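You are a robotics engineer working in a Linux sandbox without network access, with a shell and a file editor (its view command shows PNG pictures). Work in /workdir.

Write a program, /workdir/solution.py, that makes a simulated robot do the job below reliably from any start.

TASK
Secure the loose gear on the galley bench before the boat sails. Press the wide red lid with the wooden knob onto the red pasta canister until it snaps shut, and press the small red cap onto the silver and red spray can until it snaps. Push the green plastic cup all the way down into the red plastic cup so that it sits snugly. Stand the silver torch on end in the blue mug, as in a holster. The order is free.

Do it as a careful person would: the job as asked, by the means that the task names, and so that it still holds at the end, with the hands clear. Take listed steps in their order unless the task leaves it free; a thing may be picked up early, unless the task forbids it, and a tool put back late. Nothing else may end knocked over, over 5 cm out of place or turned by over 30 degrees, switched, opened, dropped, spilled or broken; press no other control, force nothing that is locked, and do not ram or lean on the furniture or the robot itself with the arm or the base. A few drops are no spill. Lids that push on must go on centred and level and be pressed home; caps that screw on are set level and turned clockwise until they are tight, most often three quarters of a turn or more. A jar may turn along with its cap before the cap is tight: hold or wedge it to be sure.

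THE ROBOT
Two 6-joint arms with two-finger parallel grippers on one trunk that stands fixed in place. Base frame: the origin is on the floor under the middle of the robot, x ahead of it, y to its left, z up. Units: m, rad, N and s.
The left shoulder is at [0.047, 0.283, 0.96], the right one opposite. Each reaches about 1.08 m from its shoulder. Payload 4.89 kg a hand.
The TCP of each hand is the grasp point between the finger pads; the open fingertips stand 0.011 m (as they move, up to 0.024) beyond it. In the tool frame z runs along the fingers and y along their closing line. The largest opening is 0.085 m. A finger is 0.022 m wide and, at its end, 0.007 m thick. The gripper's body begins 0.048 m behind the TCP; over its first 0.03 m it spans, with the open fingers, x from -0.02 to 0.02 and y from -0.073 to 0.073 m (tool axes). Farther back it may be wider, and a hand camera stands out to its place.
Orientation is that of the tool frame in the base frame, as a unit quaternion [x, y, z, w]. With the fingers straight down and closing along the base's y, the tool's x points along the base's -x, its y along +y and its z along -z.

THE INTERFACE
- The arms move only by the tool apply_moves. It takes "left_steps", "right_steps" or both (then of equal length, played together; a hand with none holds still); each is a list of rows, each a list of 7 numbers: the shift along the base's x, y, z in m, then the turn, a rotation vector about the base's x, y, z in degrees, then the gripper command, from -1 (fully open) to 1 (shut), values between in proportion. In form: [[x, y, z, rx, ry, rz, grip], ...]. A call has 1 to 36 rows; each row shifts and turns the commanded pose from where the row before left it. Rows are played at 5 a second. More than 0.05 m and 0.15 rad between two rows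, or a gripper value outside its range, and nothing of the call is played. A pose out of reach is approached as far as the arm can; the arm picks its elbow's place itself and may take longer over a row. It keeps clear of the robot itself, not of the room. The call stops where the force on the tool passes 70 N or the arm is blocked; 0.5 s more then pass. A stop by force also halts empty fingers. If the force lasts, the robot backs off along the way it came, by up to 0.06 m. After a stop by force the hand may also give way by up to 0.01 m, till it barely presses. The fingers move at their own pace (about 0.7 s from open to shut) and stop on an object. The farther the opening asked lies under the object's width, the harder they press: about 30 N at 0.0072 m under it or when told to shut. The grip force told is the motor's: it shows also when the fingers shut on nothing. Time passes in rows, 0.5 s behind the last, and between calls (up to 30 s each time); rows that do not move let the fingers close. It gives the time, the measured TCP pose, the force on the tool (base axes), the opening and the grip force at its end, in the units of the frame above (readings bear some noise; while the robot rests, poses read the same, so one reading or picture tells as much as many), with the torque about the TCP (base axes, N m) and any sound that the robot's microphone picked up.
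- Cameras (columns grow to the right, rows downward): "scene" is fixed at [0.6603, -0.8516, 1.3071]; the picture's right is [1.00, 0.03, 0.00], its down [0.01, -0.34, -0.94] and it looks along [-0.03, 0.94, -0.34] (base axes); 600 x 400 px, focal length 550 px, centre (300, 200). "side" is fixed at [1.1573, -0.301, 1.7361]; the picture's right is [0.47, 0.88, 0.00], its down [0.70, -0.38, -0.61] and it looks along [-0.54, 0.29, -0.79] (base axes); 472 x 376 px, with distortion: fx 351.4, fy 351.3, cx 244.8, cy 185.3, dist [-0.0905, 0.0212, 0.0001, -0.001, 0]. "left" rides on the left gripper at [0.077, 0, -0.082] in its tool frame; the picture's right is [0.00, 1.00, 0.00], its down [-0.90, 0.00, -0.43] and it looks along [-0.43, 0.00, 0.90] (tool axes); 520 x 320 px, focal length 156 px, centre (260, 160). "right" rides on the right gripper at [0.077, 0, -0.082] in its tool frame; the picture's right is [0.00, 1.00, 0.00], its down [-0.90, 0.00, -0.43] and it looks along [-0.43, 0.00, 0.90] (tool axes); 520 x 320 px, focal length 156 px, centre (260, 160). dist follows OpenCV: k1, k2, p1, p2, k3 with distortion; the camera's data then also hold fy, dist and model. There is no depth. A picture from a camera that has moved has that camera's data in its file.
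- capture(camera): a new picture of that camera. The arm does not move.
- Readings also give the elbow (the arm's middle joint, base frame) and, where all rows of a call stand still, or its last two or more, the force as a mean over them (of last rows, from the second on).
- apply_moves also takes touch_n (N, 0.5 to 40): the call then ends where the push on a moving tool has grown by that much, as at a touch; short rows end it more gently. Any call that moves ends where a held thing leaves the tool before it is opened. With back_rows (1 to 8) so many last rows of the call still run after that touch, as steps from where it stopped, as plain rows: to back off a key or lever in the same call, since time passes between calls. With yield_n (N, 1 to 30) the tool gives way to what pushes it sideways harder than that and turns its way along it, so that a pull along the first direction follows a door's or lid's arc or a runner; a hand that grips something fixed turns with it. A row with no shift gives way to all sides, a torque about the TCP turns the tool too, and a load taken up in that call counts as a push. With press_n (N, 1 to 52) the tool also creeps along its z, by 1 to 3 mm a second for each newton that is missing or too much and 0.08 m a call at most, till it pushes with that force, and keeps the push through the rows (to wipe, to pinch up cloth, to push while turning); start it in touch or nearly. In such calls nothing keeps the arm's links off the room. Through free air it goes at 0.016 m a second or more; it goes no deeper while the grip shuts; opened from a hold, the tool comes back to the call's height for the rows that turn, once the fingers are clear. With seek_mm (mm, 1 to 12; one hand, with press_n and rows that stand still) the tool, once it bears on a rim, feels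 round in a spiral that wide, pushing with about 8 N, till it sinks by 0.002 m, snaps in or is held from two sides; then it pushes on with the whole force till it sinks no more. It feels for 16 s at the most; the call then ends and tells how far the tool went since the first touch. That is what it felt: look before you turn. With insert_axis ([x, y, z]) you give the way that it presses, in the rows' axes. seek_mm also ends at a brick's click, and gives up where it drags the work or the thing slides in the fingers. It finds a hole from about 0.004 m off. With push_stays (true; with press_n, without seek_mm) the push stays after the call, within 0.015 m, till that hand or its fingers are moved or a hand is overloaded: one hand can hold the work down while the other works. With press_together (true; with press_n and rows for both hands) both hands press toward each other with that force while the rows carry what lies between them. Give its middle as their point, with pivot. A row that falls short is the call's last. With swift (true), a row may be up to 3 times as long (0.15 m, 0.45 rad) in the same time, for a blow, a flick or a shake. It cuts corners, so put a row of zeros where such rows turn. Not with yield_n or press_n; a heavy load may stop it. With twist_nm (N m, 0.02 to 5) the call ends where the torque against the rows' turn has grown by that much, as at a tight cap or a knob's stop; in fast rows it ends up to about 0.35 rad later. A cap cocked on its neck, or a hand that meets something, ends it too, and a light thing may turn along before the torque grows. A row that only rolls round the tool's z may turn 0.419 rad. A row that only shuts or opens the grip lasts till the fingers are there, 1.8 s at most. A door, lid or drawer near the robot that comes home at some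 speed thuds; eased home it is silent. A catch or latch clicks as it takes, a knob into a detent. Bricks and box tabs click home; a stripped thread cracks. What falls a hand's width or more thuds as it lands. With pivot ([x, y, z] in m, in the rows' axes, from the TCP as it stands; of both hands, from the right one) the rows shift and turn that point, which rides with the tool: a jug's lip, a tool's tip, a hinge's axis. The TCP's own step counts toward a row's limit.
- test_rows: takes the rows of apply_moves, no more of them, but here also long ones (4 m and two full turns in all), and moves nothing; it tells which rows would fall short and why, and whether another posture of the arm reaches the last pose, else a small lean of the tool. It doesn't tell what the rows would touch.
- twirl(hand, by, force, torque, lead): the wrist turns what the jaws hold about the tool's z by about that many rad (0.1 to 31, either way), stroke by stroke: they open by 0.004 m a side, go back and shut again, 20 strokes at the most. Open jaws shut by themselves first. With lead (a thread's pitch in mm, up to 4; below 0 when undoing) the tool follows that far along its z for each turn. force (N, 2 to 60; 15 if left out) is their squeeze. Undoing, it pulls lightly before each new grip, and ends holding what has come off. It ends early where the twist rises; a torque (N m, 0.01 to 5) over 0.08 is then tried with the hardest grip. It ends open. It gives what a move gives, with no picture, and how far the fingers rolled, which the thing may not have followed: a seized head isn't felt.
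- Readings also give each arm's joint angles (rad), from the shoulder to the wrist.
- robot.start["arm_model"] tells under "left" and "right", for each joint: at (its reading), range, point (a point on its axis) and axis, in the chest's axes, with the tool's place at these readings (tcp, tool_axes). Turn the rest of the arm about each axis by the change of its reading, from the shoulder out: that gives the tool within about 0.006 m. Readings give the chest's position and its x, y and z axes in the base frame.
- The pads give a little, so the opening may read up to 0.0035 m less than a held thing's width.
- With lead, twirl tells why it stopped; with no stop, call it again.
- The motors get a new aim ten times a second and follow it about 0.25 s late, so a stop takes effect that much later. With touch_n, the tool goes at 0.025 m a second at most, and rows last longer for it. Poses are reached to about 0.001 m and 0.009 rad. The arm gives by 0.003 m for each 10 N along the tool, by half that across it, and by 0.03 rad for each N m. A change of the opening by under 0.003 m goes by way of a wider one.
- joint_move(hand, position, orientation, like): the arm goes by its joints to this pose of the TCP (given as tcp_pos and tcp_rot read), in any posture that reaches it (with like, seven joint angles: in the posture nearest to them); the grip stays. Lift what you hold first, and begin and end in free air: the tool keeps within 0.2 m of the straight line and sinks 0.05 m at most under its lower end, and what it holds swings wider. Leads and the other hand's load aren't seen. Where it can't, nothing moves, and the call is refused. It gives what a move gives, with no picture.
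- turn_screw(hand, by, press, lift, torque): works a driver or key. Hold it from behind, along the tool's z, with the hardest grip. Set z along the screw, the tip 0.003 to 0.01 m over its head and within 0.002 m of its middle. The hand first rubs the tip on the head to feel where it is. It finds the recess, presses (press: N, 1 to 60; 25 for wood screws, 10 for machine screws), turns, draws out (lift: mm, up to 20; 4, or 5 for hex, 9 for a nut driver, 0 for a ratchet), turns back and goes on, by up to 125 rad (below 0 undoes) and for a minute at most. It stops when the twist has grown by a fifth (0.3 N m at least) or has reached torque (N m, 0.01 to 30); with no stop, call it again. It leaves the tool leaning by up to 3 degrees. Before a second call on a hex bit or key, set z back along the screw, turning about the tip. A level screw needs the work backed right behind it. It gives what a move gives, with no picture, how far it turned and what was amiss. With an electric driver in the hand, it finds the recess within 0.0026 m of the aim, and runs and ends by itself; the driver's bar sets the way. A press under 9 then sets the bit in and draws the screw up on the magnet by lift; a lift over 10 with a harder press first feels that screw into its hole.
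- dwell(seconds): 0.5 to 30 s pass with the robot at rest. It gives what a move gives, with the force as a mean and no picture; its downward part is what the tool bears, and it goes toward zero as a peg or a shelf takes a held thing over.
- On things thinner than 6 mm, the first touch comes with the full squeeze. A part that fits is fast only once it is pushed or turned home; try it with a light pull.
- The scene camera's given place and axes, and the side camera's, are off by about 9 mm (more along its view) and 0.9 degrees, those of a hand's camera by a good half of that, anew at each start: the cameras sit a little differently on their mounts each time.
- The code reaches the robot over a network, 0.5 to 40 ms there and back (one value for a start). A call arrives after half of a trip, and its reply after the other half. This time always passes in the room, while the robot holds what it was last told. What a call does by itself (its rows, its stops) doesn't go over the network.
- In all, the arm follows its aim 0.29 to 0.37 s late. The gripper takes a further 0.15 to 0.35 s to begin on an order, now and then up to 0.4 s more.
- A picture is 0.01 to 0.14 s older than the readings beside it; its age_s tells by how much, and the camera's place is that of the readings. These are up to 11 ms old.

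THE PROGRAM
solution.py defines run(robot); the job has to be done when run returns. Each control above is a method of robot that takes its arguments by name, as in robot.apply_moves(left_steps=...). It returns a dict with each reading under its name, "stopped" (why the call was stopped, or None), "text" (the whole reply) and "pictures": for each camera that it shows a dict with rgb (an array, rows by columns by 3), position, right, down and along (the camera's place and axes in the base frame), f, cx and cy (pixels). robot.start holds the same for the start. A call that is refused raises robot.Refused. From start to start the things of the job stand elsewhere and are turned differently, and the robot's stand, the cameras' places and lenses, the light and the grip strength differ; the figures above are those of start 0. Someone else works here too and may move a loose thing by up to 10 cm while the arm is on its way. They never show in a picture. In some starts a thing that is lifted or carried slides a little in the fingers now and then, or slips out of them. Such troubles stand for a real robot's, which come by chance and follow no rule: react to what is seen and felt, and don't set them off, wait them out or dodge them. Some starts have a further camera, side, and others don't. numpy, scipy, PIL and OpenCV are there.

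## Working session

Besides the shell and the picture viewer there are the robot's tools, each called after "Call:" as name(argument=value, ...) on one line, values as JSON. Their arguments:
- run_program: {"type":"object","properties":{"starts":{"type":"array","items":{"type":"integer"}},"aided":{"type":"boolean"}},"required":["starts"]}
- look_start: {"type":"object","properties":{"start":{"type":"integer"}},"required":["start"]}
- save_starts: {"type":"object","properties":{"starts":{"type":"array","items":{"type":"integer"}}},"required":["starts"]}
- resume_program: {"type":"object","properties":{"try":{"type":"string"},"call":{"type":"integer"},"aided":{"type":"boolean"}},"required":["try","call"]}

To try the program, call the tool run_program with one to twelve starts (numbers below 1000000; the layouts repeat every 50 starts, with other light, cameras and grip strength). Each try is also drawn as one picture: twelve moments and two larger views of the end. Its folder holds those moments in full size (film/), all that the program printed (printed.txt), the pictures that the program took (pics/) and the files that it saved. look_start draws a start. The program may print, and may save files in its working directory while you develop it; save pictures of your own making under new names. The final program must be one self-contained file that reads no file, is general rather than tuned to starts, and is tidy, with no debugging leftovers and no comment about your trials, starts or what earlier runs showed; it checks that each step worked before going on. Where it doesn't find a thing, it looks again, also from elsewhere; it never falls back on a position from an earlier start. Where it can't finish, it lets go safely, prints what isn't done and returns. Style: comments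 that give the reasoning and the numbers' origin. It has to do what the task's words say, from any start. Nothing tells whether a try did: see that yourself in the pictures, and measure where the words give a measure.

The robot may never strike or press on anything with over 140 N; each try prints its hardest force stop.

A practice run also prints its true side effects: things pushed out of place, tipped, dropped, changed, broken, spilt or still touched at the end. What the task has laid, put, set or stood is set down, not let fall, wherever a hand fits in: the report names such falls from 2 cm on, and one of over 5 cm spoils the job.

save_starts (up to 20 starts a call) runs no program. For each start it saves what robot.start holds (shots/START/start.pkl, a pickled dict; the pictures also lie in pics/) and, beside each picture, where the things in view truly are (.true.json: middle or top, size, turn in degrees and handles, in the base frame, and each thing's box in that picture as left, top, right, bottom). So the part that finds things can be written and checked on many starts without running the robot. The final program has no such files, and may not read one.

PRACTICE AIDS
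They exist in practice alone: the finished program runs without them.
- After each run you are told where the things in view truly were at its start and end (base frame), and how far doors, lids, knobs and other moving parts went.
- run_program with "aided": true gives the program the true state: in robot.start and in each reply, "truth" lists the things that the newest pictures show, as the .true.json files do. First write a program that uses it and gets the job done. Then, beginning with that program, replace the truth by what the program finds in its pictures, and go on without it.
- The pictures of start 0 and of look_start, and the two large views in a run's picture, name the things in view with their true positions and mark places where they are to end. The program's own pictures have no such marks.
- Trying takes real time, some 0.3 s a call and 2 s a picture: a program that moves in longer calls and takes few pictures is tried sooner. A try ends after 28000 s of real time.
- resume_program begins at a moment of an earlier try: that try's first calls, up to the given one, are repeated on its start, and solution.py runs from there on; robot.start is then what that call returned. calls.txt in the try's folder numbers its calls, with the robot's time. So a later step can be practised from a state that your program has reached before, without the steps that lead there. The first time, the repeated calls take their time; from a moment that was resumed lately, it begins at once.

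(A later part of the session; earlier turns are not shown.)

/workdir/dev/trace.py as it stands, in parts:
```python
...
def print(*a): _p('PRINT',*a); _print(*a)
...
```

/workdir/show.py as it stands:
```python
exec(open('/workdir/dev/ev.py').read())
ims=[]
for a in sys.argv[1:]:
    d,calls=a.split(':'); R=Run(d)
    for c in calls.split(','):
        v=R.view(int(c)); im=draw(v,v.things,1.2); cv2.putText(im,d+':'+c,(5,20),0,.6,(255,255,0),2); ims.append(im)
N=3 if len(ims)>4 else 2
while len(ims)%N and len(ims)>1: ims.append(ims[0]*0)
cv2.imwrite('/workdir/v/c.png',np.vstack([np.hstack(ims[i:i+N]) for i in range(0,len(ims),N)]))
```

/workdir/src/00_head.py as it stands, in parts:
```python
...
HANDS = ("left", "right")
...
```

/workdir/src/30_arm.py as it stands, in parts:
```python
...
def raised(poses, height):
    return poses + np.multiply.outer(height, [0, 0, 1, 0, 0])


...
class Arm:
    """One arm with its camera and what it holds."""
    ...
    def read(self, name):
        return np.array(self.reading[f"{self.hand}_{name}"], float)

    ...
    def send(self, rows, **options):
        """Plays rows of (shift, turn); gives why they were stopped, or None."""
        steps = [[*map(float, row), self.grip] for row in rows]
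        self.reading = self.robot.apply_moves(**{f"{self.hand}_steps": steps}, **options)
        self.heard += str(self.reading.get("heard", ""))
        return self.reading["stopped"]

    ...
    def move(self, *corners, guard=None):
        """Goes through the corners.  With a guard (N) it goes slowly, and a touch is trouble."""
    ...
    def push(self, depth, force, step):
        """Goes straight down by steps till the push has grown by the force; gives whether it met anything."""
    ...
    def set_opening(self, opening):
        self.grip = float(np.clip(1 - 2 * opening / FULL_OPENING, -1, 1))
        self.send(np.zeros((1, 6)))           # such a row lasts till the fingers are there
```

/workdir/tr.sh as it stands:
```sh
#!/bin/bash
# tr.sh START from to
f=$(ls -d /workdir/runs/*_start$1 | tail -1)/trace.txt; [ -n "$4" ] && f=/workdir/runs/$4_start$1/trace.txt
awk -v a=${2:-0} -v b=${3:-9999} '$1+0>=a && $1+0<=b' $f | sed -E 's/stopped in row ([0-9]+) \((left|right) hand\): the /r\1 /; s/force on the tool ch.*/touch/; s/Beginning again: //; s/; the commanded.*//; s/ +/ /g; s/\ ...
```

```bash
cd /workdir && echo 124; ./tr.sh 124 70 125 | cut -c1-150| head -32; ./tr.sh 124 255 | grep -E "TAKE|PRINT|move|letgo|inspect|SETD|best_of" | cut -c1-150 | head -16; echo 144; ./tr.sh 144 70 180 | cut -c1-150 | grep -vE "best_of.* 0\.[0-3].$" | head -42
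```

```text
124
 75 180.6 best_of cap at [542 155 1014] err [1.1 -0.3 0.6] tilt 1.5/0 [0 -0 1] 0.80
 75 180.6 covering 0.96
 75 180.6 inspect True [-0.3 -0.2 0.7]
 75 180.6 TAKE green cup left [866.4 200.9 952 ] [350 7.5]
 78 185.8 confirm green cup at [866 201 910] err [1.3 -0.4 -1 ] tilt 0.0/1 n 158 sup 0.92
 80 189.1 confirm green cup at [866 201 910] err [1.4 -0.4 -1 ] tilt 0.0/1 n 160 sup 0.92
 82 192.1 confirm green cup at [867 201 910] err [1.6 -0.5 -1 ] tilt 0.0/1 n 146 sup 0.81
 85 195.9 load green cup at [866 200 910] err [1.4 -0.4 0 ] tilt 0.0/1 held [11.4 0 91.8] seen [0.6 -0.6 -0.5] 0.7 sup 0.91 w 0.0726
 88 201.0 load green cup at [780 58 1050] err [1.7 -0.7 -0.3] tilt 0.1/1 held [11.4 0 91.8] seen [0.6 -0.4 -0.7] 0.9 sup 0.94 w 0.0726
 88 201.0 confirm red cup at [720 -46 910] err [0.9 0.5 -0 ] tilt 0.0/0 n 164 sup 0.90
 90 203.8 load green cup at [721 -46 1036] err [2.1 0.1 -0.1] tilt 0.1/1 held [11.4 0 91.8] seen [1 -0.7 -1.1] 1.1 sup 0.91 w 0.0726
 90 203.8 confirm red cup at [720 -46 910] err [0.8 0.3 -0 ] tilt 0.0/0 n 125 sup 0.51
 94 211.6 move left 4 z 1.0175 F [-0.7, 0.5, -1.9] w 0.0726 r14 touch
 95 215.2 move left 12 z 1.0078 F [0.3, -0.2, 4.2] w 0.0726 r15 touch
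 95 215.2 letgo [719.2 -46.4 1007.8] [-30 7.7] foot-goal [0.3 -1.1 10.8] f 32.3
101 223.1 best_of green cup at [734 -51 958] err [16 -4.4 -10.3] tilt 2.7/0 [-0 0 1] 0.28
101 223.1 inspect False False
111 248.5 best_of red cup at [718 -45 910] err [0.4 -0.1 0 ] tilt 0.0/0 [0 0 1] 0.37
111 248.5 best_of red cup at [712 -41 892] err [-6.2 3.8 -17.6] tilt 85.4/0 [0.9 -0.4 0.1] 0.10
111 248.5 best_of red cup at [719 -36 910] err [1.4 8.7 -0 ] tilt nan/0 [0 0 -1] 0.17
267 694.8 best_of green cup at [727 -4 910] err [8.9 41.2 -0 ] tilt 0.0/0 [0 0 1] 0.16
267 694.8 best_of green cup at [745 16 892] err [26.7 61.5 -17.6] tilt 85.4/0 [-0.5 -0.8 0.1] 0.11
267 694.8 best_of green cup at [738 4 910] err [19.6 49.3 -0 ] tilt 180.0/0 [0 0 -1] 0.15
267 694.8 TAKE torch right [531.4 30 887.4] [91.5 7.5]
278 719.5 SETDOWN [660 -10 879] [0 1 -0.1]
283 728.9 move right 2.5 z 0.8874 F [-0.8, 0.8, -2.3] w 0.0295 r19 touch
283 728.9 letgo [660.2 10.8 887.4] [-269.9 7.6] foot-goal [0.3 -0.7 -0.2] f 33.1
285 731.9 TAKE torch right [660 19.3 888.6] [90 -30]
297 750.5 move right None z 1.0739 F [0.6, -0.3, 0.6] w 0.0 r8 held thing left the tool; 
297 750.5 PRINT the right arm was stopped: r8 held thing left the tool
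307 771.4 best_of torch at [666 14 879] err [-0.1 3.3 -2 ] tilt 93.4/36 [-0 1 -0.1] 0.40
307 771.4 best_of torch at [702 -106 943] err [36 -117.5 62 ] tilt 0.0/36 [0 0 1] 0.26
307 771.4 best_of None None 0.00
329 832.1 best_of torch at [668 26 879] err [1.7 15.3 -2 ] tilt 93.4/36 [-0.1 1 -0.1] 0.42
329 832.1 best_of torch at [821 595 943] err [154.8 584.1 62 ] tilt 0.0/36 [0 0 1] 0.46
329 832.1 best_of torch at [556 -226 925] err [-110.2 -236.6 43.6] tilt 25.7/36 [-0.2 -0.4 0.9] 0.32
144
 72 176.4 confirm green cup at [916 229 910] err [0.1 0.1 -1 ] tilt 0.0/0 n 160 sup 0.94
 74 179.8 confirm green cup at [916 229 910] err [0.1 0.1 -1 ] tilt 0.0/0 n 160 sup 0.94
 76 182.8 confirm green cup at [916 229 910] err [-0 -0 -1] tilt 0.0/0 n 140 sup 0.81
 79 186.7 load green cup at [916 228 910] err [-0 0.2 -1 ] tilt 0.1/0 held [24 0 89.7] seen [0.8 0.3 -1.5] 0.9 sup 1.00 w 0.0723
 82 192.3 load green cup at [797 7 1050] err [0.6 -0.8 -0.5] tilt 0.3/0 held [24 0 89.7] seen [1.2 0.4 -2.4] 1.0 sup 1.00 w 0.0723
 82 192.3 confirm red cup at [761 -53 910] err [-0.2 0.3 -0 ] tilt 0.0/0 n 160 sup 0.92
 84 194.9 load green cup at [761 -52 1036] err [-0.1 0.1 -0.3] tilt 0.3/0 held [24 0 89.7] seen [1.4 0.6 -2.2] 1.1 sup 1.00 w 0.0723
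 84 194.9 confirm red cup at [761 -53 910] err [-0.2 0.3 0 ] tilt 0.0/0 n 127 sup 0.56
 86 200.4 move left 4 z 1.0126 F [-0.9, -0.1, -0.6] w 0.0723 r16 touch
 87 204.0 move left 12 z 1.0027 F [0.1, -0.5, 1.1] w 0.0723 r15 touch
 87 204.0 letgo [761.2 -53 1002.7] [-20.2 15 ] foot-goal [0.3 -0.7 5.4] f 35.8
 93 212.9 covering 0.80
 93 212.9 inspect False [-0.2 0.4 5.6]
 96 217.7 PRESS
 99 221.5 confirm red cup at [761 -53 910] err [0.1 -0.7 -0 ] tilt 0.0/0 n 108 sup 0.78
103 228.3 move left 3 z 1.0296 F [-0.2, 0.0, 0.8] w 0.0659 r8 touch
104 232.9 move left 17 z 1.0164 F [0.6, -1.5, 10.2] w 0.0675 None 
109 240.1 best_of green cup at [758 -62 954] err [-0.1 1.6 0.5] tilt 2.7/0 [-0 -0 1] 0.54
109 240.1 covering 0.80
109 240.1 inspect False [-2.7 -7.4 -0.9]
112 244.8 TAKE green cup right [757.6 -64.3 995.5] [69.3 0 ]
116 260.6 confirm green cup at [758 -63 954] err [-0.5 1.1 0.5] tilt 2.7/0 n 154 sup 0.84
118 264.0 confirm green cup at [757 -63 954] err [-0.6 1.2 0.5] tilt 2.7/0 n 156 sup 0.81
120 267.1 confirm green cup at [757 -63 954] err [-0.5 1.1 0.5] tilt 2.7/0 n 143 sup 0.73
122 269.4 load green cup at [758 -65 955] err [-0.4 -1 1.7] tilt 0.0/0 held [-0.3 0.1 91.6] seen [-0 0 -0] -0.0 sup 0.73 w 0.0733
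125 274.4 load green cup at [659 12 1048] err [-0.2 0.4 0.8] tilt 3.3/5 held [-7.5 -0.4 92.7] seen [-0 -0 -0] -0.0 sup 0.98 w 0.0733
125 274.4 PRINT the red cup is not where it was.
140 303.4 PRINT the red cup is not to be seen.
151 334.7 best_of red cup at [972 -597 892] err [359.1 -304.4 -184.6] tilt 85.4/1 [1 -0 0.1] 0.58
151 334.7 SETDOWN [660 -290 910] [0 0 1]
153 345.5 load green cup at [661 -290 970] err [0.2 -0.2 0.9] tilt 0.7/1 held [-7.5 -0.4 92.7] seen [0 -0.2 0.2] 0.1 sup 0.97 w 0.0733
155 347.8 load green cup at [661 -289 953] err [0.4 -0.1 -0.6] tilt 3.6/3 held [-10.3 0.3 82.2] seen [0 -0 0] -0.0 sup 0.75 w 0.0723
156 349.0 move right 2.5 z 0.9869 F [-0.3, 0.2, 3.4] w 0.071 r3 touch
156 349.0 letgo [658.7 -289.4 986.9] [-10.3 -3.2] foot-goal [4.3 0.1 44.3] f 31.2
158 351.8 PRINT the red cup is out of this grasp's reach.
161 356.1 TAKE green cup right [660 -290 952] [350 22.5]
164 360.7 PRINT the green cup is not where it was.
170 368.8 PRINT Not done: push the green cup into the red cup.
```

```bash
cd /workdir && for s in 120 121 135; do ./tr.sh $s | grep -B3 -A0 -E "letgo" | grep -E "move.*w 0.07" ; done; sed -n 92,96p runs/016_start124/calls.txt | xargs; cat > solution.py <<'E'
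import numpy as np, cv2
def run(robot):
    def tr():
        r=robot.capture(camera='left'); return [(t['centre'],t.get('turn',t.get('yaw')),t.get('tilt')) for t in r['truth'] if t['name']=='plastic cup']
    def mv(d,n,rot=(0,0,0),g=1,t=False,**k):
        r=robot.apply_moves(left_steps=[[*(np.array(d)/n),*(np.array(rot)/n),g]]*n+[[0,0,0,0,0,0,g]]*5,**k)
        print(d[2],rot[2],r['left_tcp_pos'][2],r['left_wrist_force'],r['left_ft_torque'],r['stopped'] or '',r.get('heard') or '',tr() if t else ''); return r
    mv((0,0,-.040),14,t=True)
    for i in range(12): mv((0,0,-.003),3,t=i%3==2)
    print(robot.capture(camera='left')['truth'][0])
E
```

```text
 96 224.6 move right 12 z 0.9979 F [-0.2, -0.8, 0.9] w 0.0734 r12 touch
 89 213.7 move left 12 z 0.9952 F [0.6, 0.6, 0.8] w 0.0732 r13 touch
136 298.6 move left 12 z 0.9946 F [-0.6, -0.3, 0.9] w 0.0719 r14 touch
92 206.9 s apply_moves 93 208.3 s apply_moves 94 211.6 s apply_moves 95 215.2 s apply_moves 96 216.5 s apply_moves
```

Call:
resume_program(try="016_start124", call=93, aided=true)

```text
start 124: the program ran to its end; ended at 238 s after 19 calls; force stops 0; side effects: beaker is still touched; dish cloth is still touched; picture: runs/017_start124/film.png
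truly, at the start (base frame, m): canister middle [0.733, -0.22, 0.927], turned -108.0 degrees; penetrating oil can middle [0.541, 0.155, 0.941], turned -93.0 degrees; plastic cup middle [0.865, 0.201, 0.911], turned -39.0 degrees; spare beaker top [0.719, -0.046, 0.864], turned 158.0 degrees; torch middle [0.53, 0.007, 0.882], turned -89.0 degrees; mug blue top [0.551, -0.207, 0.864], turned -95.0 degrees; enamel mug middle [0.55, -0.222, 0.9], turned -95.0 degrees; lid middle [0.61, 0.33, 0.883], turned -90.0 degrees; lid middle [0.59, -0.41, 0.882], turned -90.0 degrees; plastic cup middle [0.719, -0.046, 0.91], turned 158.0 degrees
truly, at the end (base frame, m): canister middle [0.733, -0.22, 0.927], turned -108.0 degrees; penetrating oil can middle [0.541, 0.155, 0.941], turned -93.0 degrees; plastic cup middle [0.725, -0.054, 0.956], turned -56.0 degrees; spare beaker top [0.738, -0.068, 0.869], turned 151.0 degrees; torch middle [0.53, 0.007, 0.882], turned -89.0 degrees; mug blue top [0.551, -0.207, 0.864], turned -95.0 degrees; plastic cup middle [0.732, -0.06, 0.914], turned 151.0 degrees; dish cloth middle [0.735, -0.013, 0.915]; lid middle [0.733, -0.22, 1.003], turned -68.0 degrees; cereal bowl middle [0.9, -0.11, 0.894], turned -90.0 degrees; enamel mug middle [0.55, -0.222, 0.9], turned -95.0 degrees; lid middle [0.541, 0.155, 1.013], turned -110.0 degrees; teaspoon middle [0.995, -0.1, 0.867], turned -85.0 degrees; funnel middle [1.015, -0.28, 0.922], turned -90.0 degrees; enamel mug middle [1.14, -0.085, 0.9], turned -170.0 degrees; water bottle middle [1.14, -0.185, 0.966], turned -90.0 degrees
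truly, parts that move: top drawer unit drawer slides from 0 (shut) to 475 (open) mm: 0 at the start, 0 to 0 on the way, 0 at the end; spray bottle trigger turns from 0 (shut) to 20 (open) degrees: -0 at the start, -0 to -0 on the way, -0 at the end; second drawer unit drawer slides from 0 (shut) to 475 (open) mm: 0 at the start, 0 to 0 on the way, 0 at the end; third drawer unit drawer slides from 0 (shut) to 475 (open) mm: 0 at the start, 0 to 0 on the way, 0 at the end
-0.04 0 1.022 [0.5, 0.0, 1.7] [0.01, 0.0, 0.01]   [([0.718, -0.047, 0.981], -59.0, 1), ([0.719, -0.046, 0.91], 158.0, 0)]
-0.003 0 1.0192 [0.1, -0.2, 2.7] [0.01, -0.01, -0.01]   
-0.003 0 1.0167 [-0.2, 0.0, 3.3] [0.06, -0.04, -0.03]   
-0.003 0 1.0134 [0.7, 0.3, 2.5] [0.09, -0.05, 0.02]   [([0.718, -0.047, 0.972], -59.0, 1), ([0.719, -0.046, 0.91], 158.0, 0)]
-0.003 0 1.0106 [0.7, -0.8, 3.3] [0.04, -0.04, 0.02]   
-0.003 0 1.0091 [-0.1, 0.4, 4.7] [0.11, -0.05, 0.01]   
-0.003 0 1.0072 [0.3, 0.8, 6.6] [0.14, -0.04, 0.0]   [([0.717, -0.046, 0.966], -59.0, 0), ([0.717, -0.045, 0.91], 155.0, 0)]
-0.003 0 1.005 [1.0, 0.6, 8.4] [0.16, -0.08, 0.0]   
-0.003 0 1.0035 [-1.0, 1.1, 11.1] [0.04, 0.03, 0.06]   
-0.003 0 1.0019 [0.9, 0.8, 13.4] [0.01, -0.04, 0.03]   [([0.718, -0.046, 0.961], -58.0, 0), ([0.718, -0.045, 0.91], 154.0, 0)]
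-0.003 0 0.9954 [-0.9, -3.1, 7.5] [-0.29, 0.02, 0.01]   
-0.003 0 0.9941 [0.2, 0.3, 10.5] [-0.08, -0.05, 0.01]   
-0.003 0 0.9937 [-0.2, 0.0, 15.8] [-0.08, -0.02, 0.03]   [([0.725, -0.054, 0.956], -56.0, 12), ([0.732, -0.06, 0.914], 151.0, 12)]
{'name': 'canister', 'centre': [0.733, -0.22, 0.927], 'size': [0.106, 0.106, 0.135], 'yaw': -108.0, 'tilt': 0, 'foot_top_z': [0.86, 0.995]}
```

```bash
cd /workdir && python3 show.py 016_start124:78,88,90 016_start144:72,82,84
```

```text
(no output)
```

View /workdir/v/c.png

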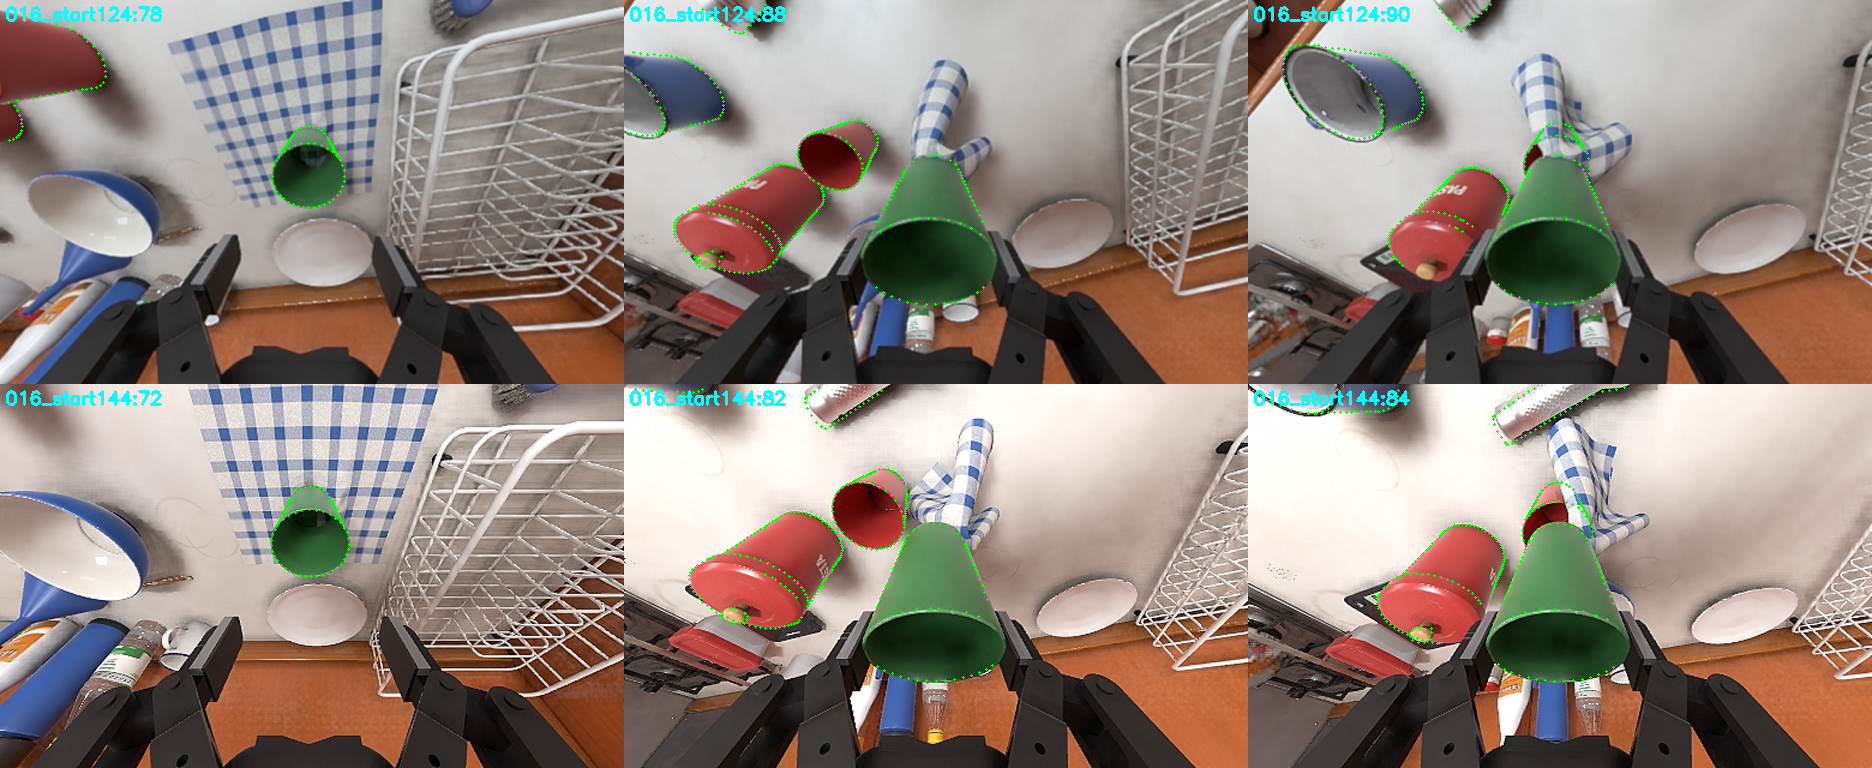

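```bash
cd /workdir && cat > dev/shim.py <<'E'

# ======== experiment ========
np.set_printoptions(precision=3,suppress=True,linewidth=200)
class Shim:
    def __init__(s,robot):
        s.r=robot; s.Refused=robot.Refused; s.start=dict(robot.dwell(seconds=0.5)); s.start['pictures']={h:robot.capture(camera=h)['pictures'][h] for h in HANDS}
    def __getattr__(s,n): return getattr(s.r,n)
IMS=[]
def shot(robot,cam,tag,crop=(slice(0,260),slice(90,430))):
    r=robot.capture(camera=cam); im=r['pictures'][cam]['rgb'][crop][:,:,::-1].copy(); im=cv2.resize(im,(340,260))
    cv2.putText(im,tag,(3,15),0,.5,(0,0,255),2); IMS.append(im)
    L=IMS+[im*0]*(-len(IMS)%4); cv2.imwrite('m.png',np.vstack([np.hstack(L[i:i+4]) for i in range(0,len(L),4)])); return r.get('truth')
E
cat > exp.sh <<'E'
#!/bin/bash
cd /workdir; cat src/*.py dev/shim.py - > solution.py
E
chmod +x exp.sh; ./exp.sh <<'E'
def run(robot):
    robot=Shim(robot); L,R=Arm(robot,'left'),Arm(robot,'right'); L.grip=1.0
    R.set_opening(0)
    p=np.array([0.785,0.115,0.885,0.7,0.45])
    R.move(np.array([0.55,-0.3,1.2,0.3,0.2]),raised(p,0.25),raised(p,0.03))
    print('pin',R.push(0.05,3,0.002),R.tcp)
    R.send([[0,0,-0.001,0,0,0]]*4+[[0]*6]*4); print(R.read('wrist_force'),R.tcp)
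    shot(robot,'left','pinned'); shot(robot,'right','pinned')
    for i in range(10):
        L.send([[0.0,0.0,0.004,0,0,0]]*2+[[0]*6]*6); print(i,L.tcp,L.read('wrist_force'),L.opening,L.reading['right_wrist_force'],L.reading['stopped'],L.heard)
        if i%2: shot(robot,'right','up %d'%(8*i+8))
    shot(robot,'left','end')
E
```

```text
(no output)
```

Call:
resume_program(try="016_start124", call=85, aided=true)

```text
start 124: the program ran to its end; ended at 233 s after 25 calls; force stops 0; side effects: beaker is still touched; dish cloth is still touched; picture: runs/018_start124/film.png
truly, at the start (base frame, m): canister middle [0.733, -0.22, 0.927], turned -108.0 degrees; penetrating oil can middle [0.541, 0.155, 0.941], turned -93.0 degrees; plastic cup middle [0.865, 0.201, 0.911], turned -39.0 degrees; spare beaker top [0.719, -0.046, 0.864], turned 158.0 degrees; torch middle [0.53, 0.007, 0.882], turned -89.0 degrees; mug blue top [0.551, -0.207, 0.864], turned -95.0 degrees; enamel mug middle [0.55, -0.222, 0.9], turned -95.0 degrees; lid middle [0.61, 0.33, 0.883], turned -90.0 degrees; lid middle [0.59, -0.41, 0.882], turned -90.0 degrees; plastic cup middle [0.719, -0.046, 0.91], turned 158.0 degrees
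truly, at the end (base frame, m): canister middle [0.733, -0.22, 0.927], turned -108.0 degrees; penetrating oil can middle [0.541, 0.155, 0.941], turned -93.0 degrees; plastic cup middle [0.859, 0.198, 0.988], turned -38.0 degrees; torch middle [0.53, 0.007, 0.882], turned -89.0 degrees; dish cloth middle [0.836, 0.178, 0.892]; plastic cup middle [0.719, -0.046, 0.91], turned 158.0 degrees; cereal bowl middle [0.9, -0.11, 0.894], turned -90.0 degrees; side plate middle [1.087, 0.19, 0.87], turned -90.0 degrees; lid middle [0.541, 0.155, 1.013], turned -110.0 degrees; dish brush middle [0.735, 0.47, 0.88], turned -88.0 degrees; teaspoon middle [0.995, -0.1, 0.867], turned -85.0 degrees; dish rack middle [0.985, 0.465, 0.923], turned 0.0 degrees; lid middle [0.733, -0.22, 1.003], turned -68.0 degrees; enamel mug middle [0.55, -0.222, 0.9], turned -95.0 degrees; enamel mug middle [1.14, -0.085, 0.9], turned -170.0 degrees
truly, parts that move: top drawer unit drawer slides from 0 (shut) to 475 (open) mm: 0 at the start, 0 to 0 on the way, 0 at the end; spray bottle trigger turns from 0 (shut) to 20 (open) degrees: -0 at the start, -0 to -0 on the way, -0 at the end; second drawer unit drawer slides from 0 (shut) to 475 (open) mm: 0 at the start, 0 to 0 on the way, 0 at the end; third drawer unit drawer slides from 0 (shut) to 475 (open) mm: 0 at the start, 0 to 0 on the way, 0 at the end
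pin True [0.785 0.116 0.887]
[-1.6 -0.1  7.2] [0.785 0.116 0.887]
0 [0.865 0.199 0.96 ] [ 0.2 -0.5 -0.4] 0.0727 [-0.8, -0.7, 7.4] None 
1 [0.864 0.2   0.968] [ 0.4 -0.2 -0.3] 0.0727 [-1.4, -0.7, 7.0] None 
2 [0.865 0.2   0.976] [-0.2  0.8 -1. ] 0.0727 [-0.3, -0.7, 6.7] None 
3 [0.865 0.199 0.984] [ 1.   0.2 -1.1] 0.0727 [-0.8, -1.2, 6.5] None 
4 [0.865 0.2   0.991] [-0.5  0.8 -0.6] 0.0727 [-0.4, -0.1, 6.5] None 
5 [0.864 0.199 0.999] [ 0.5 -0.2 -0.7] 0.0727 [0.1, -0.7, 6.5] None 
6 [0.865 0.199 1.007] [-1.2 -1.  -1.1] 0.0727 [-0.1, 0.2, 6.6] None 
7 [0.865 0.199 1.015] [-1.7 -1.5 -3.1] 0.0727 [1.3, 1.2, 6.5] None 
8 [0.865 0.199 1.022] [-2.5 -3.  -4.5] 0.0727 [2.7, 3.3, 6.8] None 
9 [0.864 0.199 1.03 ] [-3.5 -3.6 -5.4] 0.0724 [1.7, 3.5, 7.4] None
```

View /workdir/runs/018_start124/m.png

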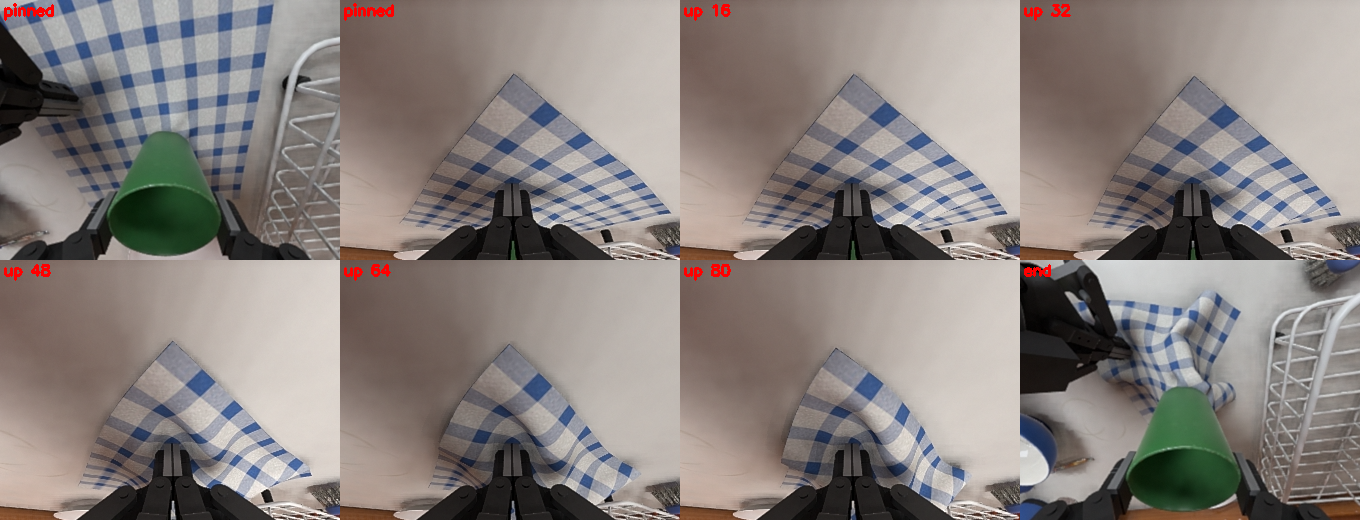

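```bash
cd /workdir && ./exp.sh <<'E'
def run(robot):
    robot=Shim(robot); L,R=Arm(robot,'left'),Arm(robot,'right'); L.grip=1.0
    R.set_opening(0)
    p=np.array([0.815,0.155,0.88,0.7,0.7])
    R.move(np.array([0.55,-0.3,1.2,0.3,0.2]),raised(p-[.06,.05,0,0,0],0.2),raised(p-[.06,.05,0,0,0],0.05),raised(p,0.02))
    print('pin',R.push(0.05,3,0.002),R.tcp)
    R.send([[0,0,-0.002,0,0,0]]*4+[[0]*6]*4); print(R.read('wrist_force'),R.tcp)
    shot(robot,'left','pinned')
    L.send([[0.0,0.0,0.006,0,0,0]]*4)
    for i in range(15):
        L.send([[0.0,0.0,0.002,0,0,0]]*2+[[0]*6]*4); print(i,L.tcp,L.read('wrist_force'),L.opening,L.reading['right_wrist_force'],L.reading['stopped'],L.heard)
        if i%3==2: shot(robot,'left','up %d'%(4*i+28))
    shot(robot,'right','end')
E
```

```text
(no output)
```

Call:
resume_program(try="016_start124", call=85, aided=true)

```text
start 124: the program ran to its end; ended at 240 s after 30 calls; force stops 0; side effects: beaker is still touched; dish cloth is still touched; picture: runs/019_start124/film.png
truly, at the start (base frame, m): canister middle [0.733, -0.22, 0.927], turned -108.0 degrees; penetrating oil can middle [0.541, 0.155, 0.941], turned -93.0 degrees; plastic cup middle [0.865, 0.201, 0.911], turned -39.0 degrees; spare beaker top [0.719, -0.046, 0.864], turned 158.0 degrees; torch middle [0.53, 0.007, 0.882], turned -89.0 degrees; mug blue top [0.551, -0.207, 0.864], turned -95.0 degrees; enamel mug middle [0.55, -0.222, 0.9], turned -95.0 degrees; lid middle [0.61, 0.33, 0.883], turned -90.0 degrees; lid middle [0.59, -0.41, 0.882], turned -90.0 degrees; plastic cup middle [0.719, -0.046, 0.91], turned 158.0 degrees
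truly, at the end (base frame, m): canister middle [0.733, -0.22, 0.927], turned -108.0 degrees; penetrating oil can middle [0.541, 0.155, 0.941], turned -93.0 degrees; plastic cup middle [0.864, 0.198, 0.99], turned -39.0 degrees; torch middle [0.53, 0.007, 0.882], turned -89.0 degrees; dish cloth middle [0.849, 0.186, 0.892]; plastic cup middle [0.72, -0.045, 0.91], turned 158.0 degrees; side plate middle [1.087, 0.19, 0.87], turned -90.0 degrees; cereal bowl middle [0.9, -0.11, 0.894], turned -90.0 degrees; lid middle [0.541, 0.155, 1.013], turned -110.0 degrees; dish brush middle [0.735, 0.47, 0.88], turned -88.0 degrees; dish rack middle [0.985, 0.465, 0.923], turned 0.0 degrees; teaspoon middle [0.995, -0.1, 0.867], turned -85.0 degrees; lid middle [0.733, -0.22, 1.003], turned -68.0 degrees; enamel mug middle [1.14, -0.085, 0.9], turned -170.0 degrees
truly, parts that move: top drawer unit drawer slides from 0 (shut) to 475 (open) mm: 0 at the start, 0 to 0 on the way, 0 at the end; second drawer unit drawer slides from 0 (shut) to 475 (open) mm: 0 at the start, 0 to 0 on the way, 0 at the end
pin True [0.818 0.154 0.914]
[ 0.5 -0.6  0.6] [0.818 0.154 0.905]
0 [0.865 0.2   0.98 ] [ 0.7  0.6 -0.4] 0.0724 [-0.6, -0.5, 0.3] None 
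1 [0.865 0.2   0.983] [-0.4 -1.1 -0.3] 0.0724 [0.8, -0.4, -0.6] None 
2 [0.865 0.2   0.987] [-1.1 -0.7  0.2] 0.0724 [-0.2, -0.9, 0.1] None 
3 [0.865 0.2   0.992] [ 0.  -0.9 -0.7] 0.0724 [0.1, -0.4, -0.2] None 
4 [0.865 0.2   0.995] [ 0.4 -0.2 -0.5] 0.0724 [0.2, -0.2, 1.0] None 
5 [0.865 0.199 0.999] [ 0.3 -0.5  0.1] 0.0724 [-0.4, 0.2, 0.2] None 
6 [0.865 0.199 1.004] [ 0.  -0.1 -0.6] 0.0724 [-0.2, 0.4, -0.1] None 
7 [0.865 0.2   1.008] [ 0.1 -0.2 -0.4] 0.0724 [-0.2, 0.4, 0.0] None 
8 [0.865 0.2   1.011] [-0.2 -0.8 -0.8] 0.0724 [-0.1, -0.2, 0.7] None 
9 [0.865 0.2   1.016] [-0.5 -1.8 -1.6] 0.0724 [0.6, 0.6, 0.9] None 
10 [0.865 0.2   1.018] [-0.9 -0.8 -2. ] 0.0724 [0.0, 1.4, 2.4] None 
11 [0.866 0.2   1.022] [-1.9 -1.4 -3.2] 0.0724 [1.1, 2.7, 4.2] None 
12 [0.865 0.199 1.025] [-1.8 -2.8 -5.3] 0.0724 [0.8, 2.4, 5.5] None 
13 [0.865 0.199 1.028] [-1.9 -2.7 -7.4] 0.0724 [2.5, 2.7, 7.2] None 
14 [0.865 0.199 1.031] [-2.3 -3.4 -9.4] 0.0724 [2.3, 3.0, 8.8] None
```

```bash
cd /workdir && ls && wc -l src/*.py && cat build.sh && cat src/00_head.py src/10_things.py
```

```text
build.sh
crop.py
dev
exp.sh
hand.py
mont.py
pics
runs
shots
show.py
solution.py
src
start0
summ.py
tr.sh
v
   53 src/00_head.py
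  122 src/10_things.py
  350 src/20_vision.py
  175 src/30_arm.py
  142 src/40_plan.py
  460 src/50_galley.py
 1302 total
#!/bin/bash
cd /workdir; cat src/*.py > solution.py
[ "$1" = final ] || cat dev/trace.py >> solution.py
python3 -m pyflakes solution.py 2>/dev/null | head; python3 -c "import ast;ast.parse(open('solution.py').read())"; wc -l solution.py
"""Secure the loose gear on the galley bench: two snap lids, two cups and a torch.

Every thing of the job is a solid of revolution of known profile.  The hand
cameras find the things by their outlines, and the same outlines calibrate the
cameras' mounts.  Each step then chooses a hand and a grasp that reach and keep
clear, looks again on the way in, measures the thing in the fingers, sets it
down by touch and presses it home.

Units are m, rad and N; places are in the base frame.
"""
from contextlib import suppress
from dataclasses import dataclass
from itertools import islice, product

import cv2
import numpy as np
from scipy import ndimage
from scipy.linalg import block_diag
from scipy.spatial.transform import Rotation

BENCH = 0.86                      # height of the bench top
FULL_OPENING = 0.085
UP = np.array([0.0, 0.0, 1.0])
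HANDS = ("left", "right")


def unit(v):
    return v / np.maximum(np.linalg.norm(v, axis=-1, keepdims=True), 1e-9)


def dot(a, b):
    return np.sum(a * b, axis=-1)


def ramp(x, low, high):
    """0 below low, 1 above high and linear between."""
    return np.clip((x - low) / (high - low), 0.0, 1.0)


def turn(rotation_vector):
    return Rotation.from_rotvec(rotation_vector).as_matrix()


def level(angle):
    """The horizontal direction at this angle from the base's x."""
    angle = np.asarray(angle, float)
    return np.stack([np.cos(angle), np.sin(angle), np.zeros_like(angle)], axis=-1)


def bearing(v):
    return np.arctan2(v[1], v[0])


# ---------------------------------------------------------------- the things

class Kind:
    """A solid of revolution.  All its measures are given in mm and kept in m.

    The profile lists (height, radius) from the foot up.  The outline borders on the colour
    up to the height painted.  creases are the profile's corners that show as a line whenever
    they face the camera.  A handle stands out that far, on any side.
    """

    def __init__(self, name, profile, colour, painted=1000, creases=(), handle=0):
        self.name, self.colour, self.creases = name, colour, creases
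        self.painted, self.handle = painted / 1000, handle / 1000
        self.z, self.r = np.array(profile, float).T / 1000
        self.height, self.radius = self.z[-1], self.r.max()
        # Outward normals (axial, radial) of the foot, each band of the wall and the top.
        walls = unit(np.c_[-np.diff(self.r), np.diff(self.z)])
        self.normals = np.vstack([[-1, 0], walls, [1, 0]])


# The profiles are the things' own measures, as their outlines give them from close by.
CUP_PROFILE = [(0, 26), (4, 28.7), (100, 36.4)]
CANISTER = Kind("pasta canister", [(0, 51), (2, 52.8), (135, 52.5)], "red", painted=134, creases=(2,))
LID = Kind("canister lid", [(0, 54.7), (14, 54.8), (19, 50), (26, 5), (32, 5), (35, 9.5), (39, 10.5), (43, 7)],
           "red", painted=20)
CAN = Kind("spray can", [(0, 32), (125.5, 31.9), (138, 26.6), (146, 16), (150, 15.7), (150.1, 8), (161, 7.7)],
           "silver", painted=0, creases=(1, 4))
CAP = Kind("spray can cap", [(0, 31.7), (41, 31.8), (46, 28)], "red")
RED_CUP = Kind("red cup", CUP_PROFILE, "red", creases=(2,))
GREEN_CUP = Kind("green cup", CUP_PROFILE, "green", creases=(2,))
MUG = Kind("blue mug", [(0, 37), (5, 40), (78, 42.4)], "blue", painted=77, creases=(2,), handle=33)
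TORCH = Kind("torch", [(0, 21.5), (40, 21.5), (62, 14), (166, 14)], "silver", painted=0)


@dataclass
class Thing:
    kind: Kind
    foot: np.ndarray      # middle of the foot (of the torch: of its lens)
    axis: np.ndarray      # unit vector from the foot to the top

    def at(self, height):
        return self.foot + height * self.axis

    @property
    def middle(self):
        return self.at(self.kind.height / 2)

    @property
    def upright(self):
        return self.axis[2] > 0.9

    def moved(self, rotation, shift):
        """The same thing after x -> rotation @ x + shift."""
        return Thing(self.kind, rotation @ self.foot + shift, rotation @ self.axis)

    def distance(self, points, with_handle=False):
        """Distance of points from the surface, negative inside; hollows count as solid."""
        offset = points - self.foot
        z = offset @ self.axis
        radial = np.sqrt(np.maximum(dot(offset, offset) - z * z, 0.0))
        beside = radial - np.interp(z, self.kind.z, self.kind.r) - with_handle * self.kind.handle
        beyond = np.maximum(-z, z - self.kind.height)
        return np.hypot(np.maximum(beside, 0), np.maximum(beyond, 0)) + np.minimum(np.maximum(beside, beyond), 0)

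    def surface(self):
        """Rings of points on the wall, at most 0.03 apart."""
        heights = np.linspace(0, self.kind.height, 2 + int(self.kind.height / 0.03))
        ring = level(np.arange(12) * np.pi / 6) @ Rotation.align_vectors([self.axis], [UP])[0].as_matrix().T
        return np.vstack([self.at(h) + np.interp(h, self.kind.z, self.kind.r) * ring for h in heights])


def laid(kind, place, yaw):
    """A thing on its side with its middle over the place and its top toward the yaw."""
    # It rests on the line that touches its profile on both sides of its middle.
    slopes = np.linspace(-0.15, 0.15, 61)
    heights = np.max(kind.r - slopes[:, None] * (kind.z - kind.height / 2), axis=1)
    axis = unit(level(yaw) + slopes[heights.argmin()] * UP)
    return Thing(kind, np.append(place[:2], BENCH + heights.min()) - kind.height / 2 * axis, axis)


def outline(kind, feet, axes, eye, gap):
    """The outlines that an eye sees of many placements of a kind, a point about every gap.

    Gives, for each point: the placement's index, the point's height on the thing, the point,
    and the outward normal of the plane through the eye and the outline there.
    """
    to_eye = eye - feet
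    above = dot(to_eye, axes)[:, None]
    toward = to_eye - above * axes
    away = np.maximum(np.linalg.norm(toward, axis=1), 1e-6)[:, None]
    toward = toward / away
    parts = []      # height, radius, angle from the eye's side, tangent (axial, radial, round), shown

    # A corner of the profile is on the outline where only one of its two faces is seen.
    # Tangents run counterclockwise as the eye sees them.
    for i, (z, r) in enumerate(zip(kind.z, kind.r)):
        lower, upper = kind.normals[i], kind.normals[i + 1]
        if lower[1] * upper[0] - lower[0] * upper[1] < 0:
            continue                                     # a groove hides behind its faces
        count = max(4, int(2 * np.pi * r / gap))
        phi = (np.arange(count) + 0.5) * 2 * np.pi / count
        sees_lower, sees_upper = (n[1] * (away * np.cos(phi) - r) + n[0] * (above - z) > 0 for n in (lower, upper))
        shown = (sees_lower != sees_upper) | (sees_lower & (i in kind.creases))
        parts.append((z, r, phi, 0.0, 0.0, np.where(sees_lower, -1.0, 1.0), shown))
    # A band of the wall is on the outline along the two lines where the sight grazes it.
    for i, (nz, nr) in enumerate(kind.normals[1:-1]):
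        dz, dr = kind.z[i + 1] - kind.z[i], kind.r[i + 1] - kind.r[i]
        count = int(round(dz / gap))
        share = (np.arange(count) + 0.5) / max(count, 1)
        cosine = (kind.r[i] - nz * (above - kind.z[i]) / nr) / away
        for side in (1, -1):
            parts.append((kind.z[i] + share * dz, kind.r[i] + share * dr, side * np.arccos(np.clip(cosine, -1, 1)),
                          side * dz, side * dr, 0.0, np.abs(cosine) < 1))
    *columns, shown = (np.concatenate(c, axis=1) for c in zip(*(np.broadcast_arrays(*p) for p in parts)))
    which = np.nonzero(shown)[0]
    z, r, phi, axial, radial, around = (column[shown][:, None] for column in columns)
    axis, toward, beside = axes[which], toward[which], np.cross(axes, toward)[which]
    cos, sin = np.cos(phi), np.sin(phi)
    outward = cos * toward + sin * beside
    points = feet[which] + z * axis + r * outward
    tangents = axial * axis + radial * outward + around * (cos * beside - sin * toward)
    return which, z[:, 0], points, np.cross(points - eye, tangents)
```

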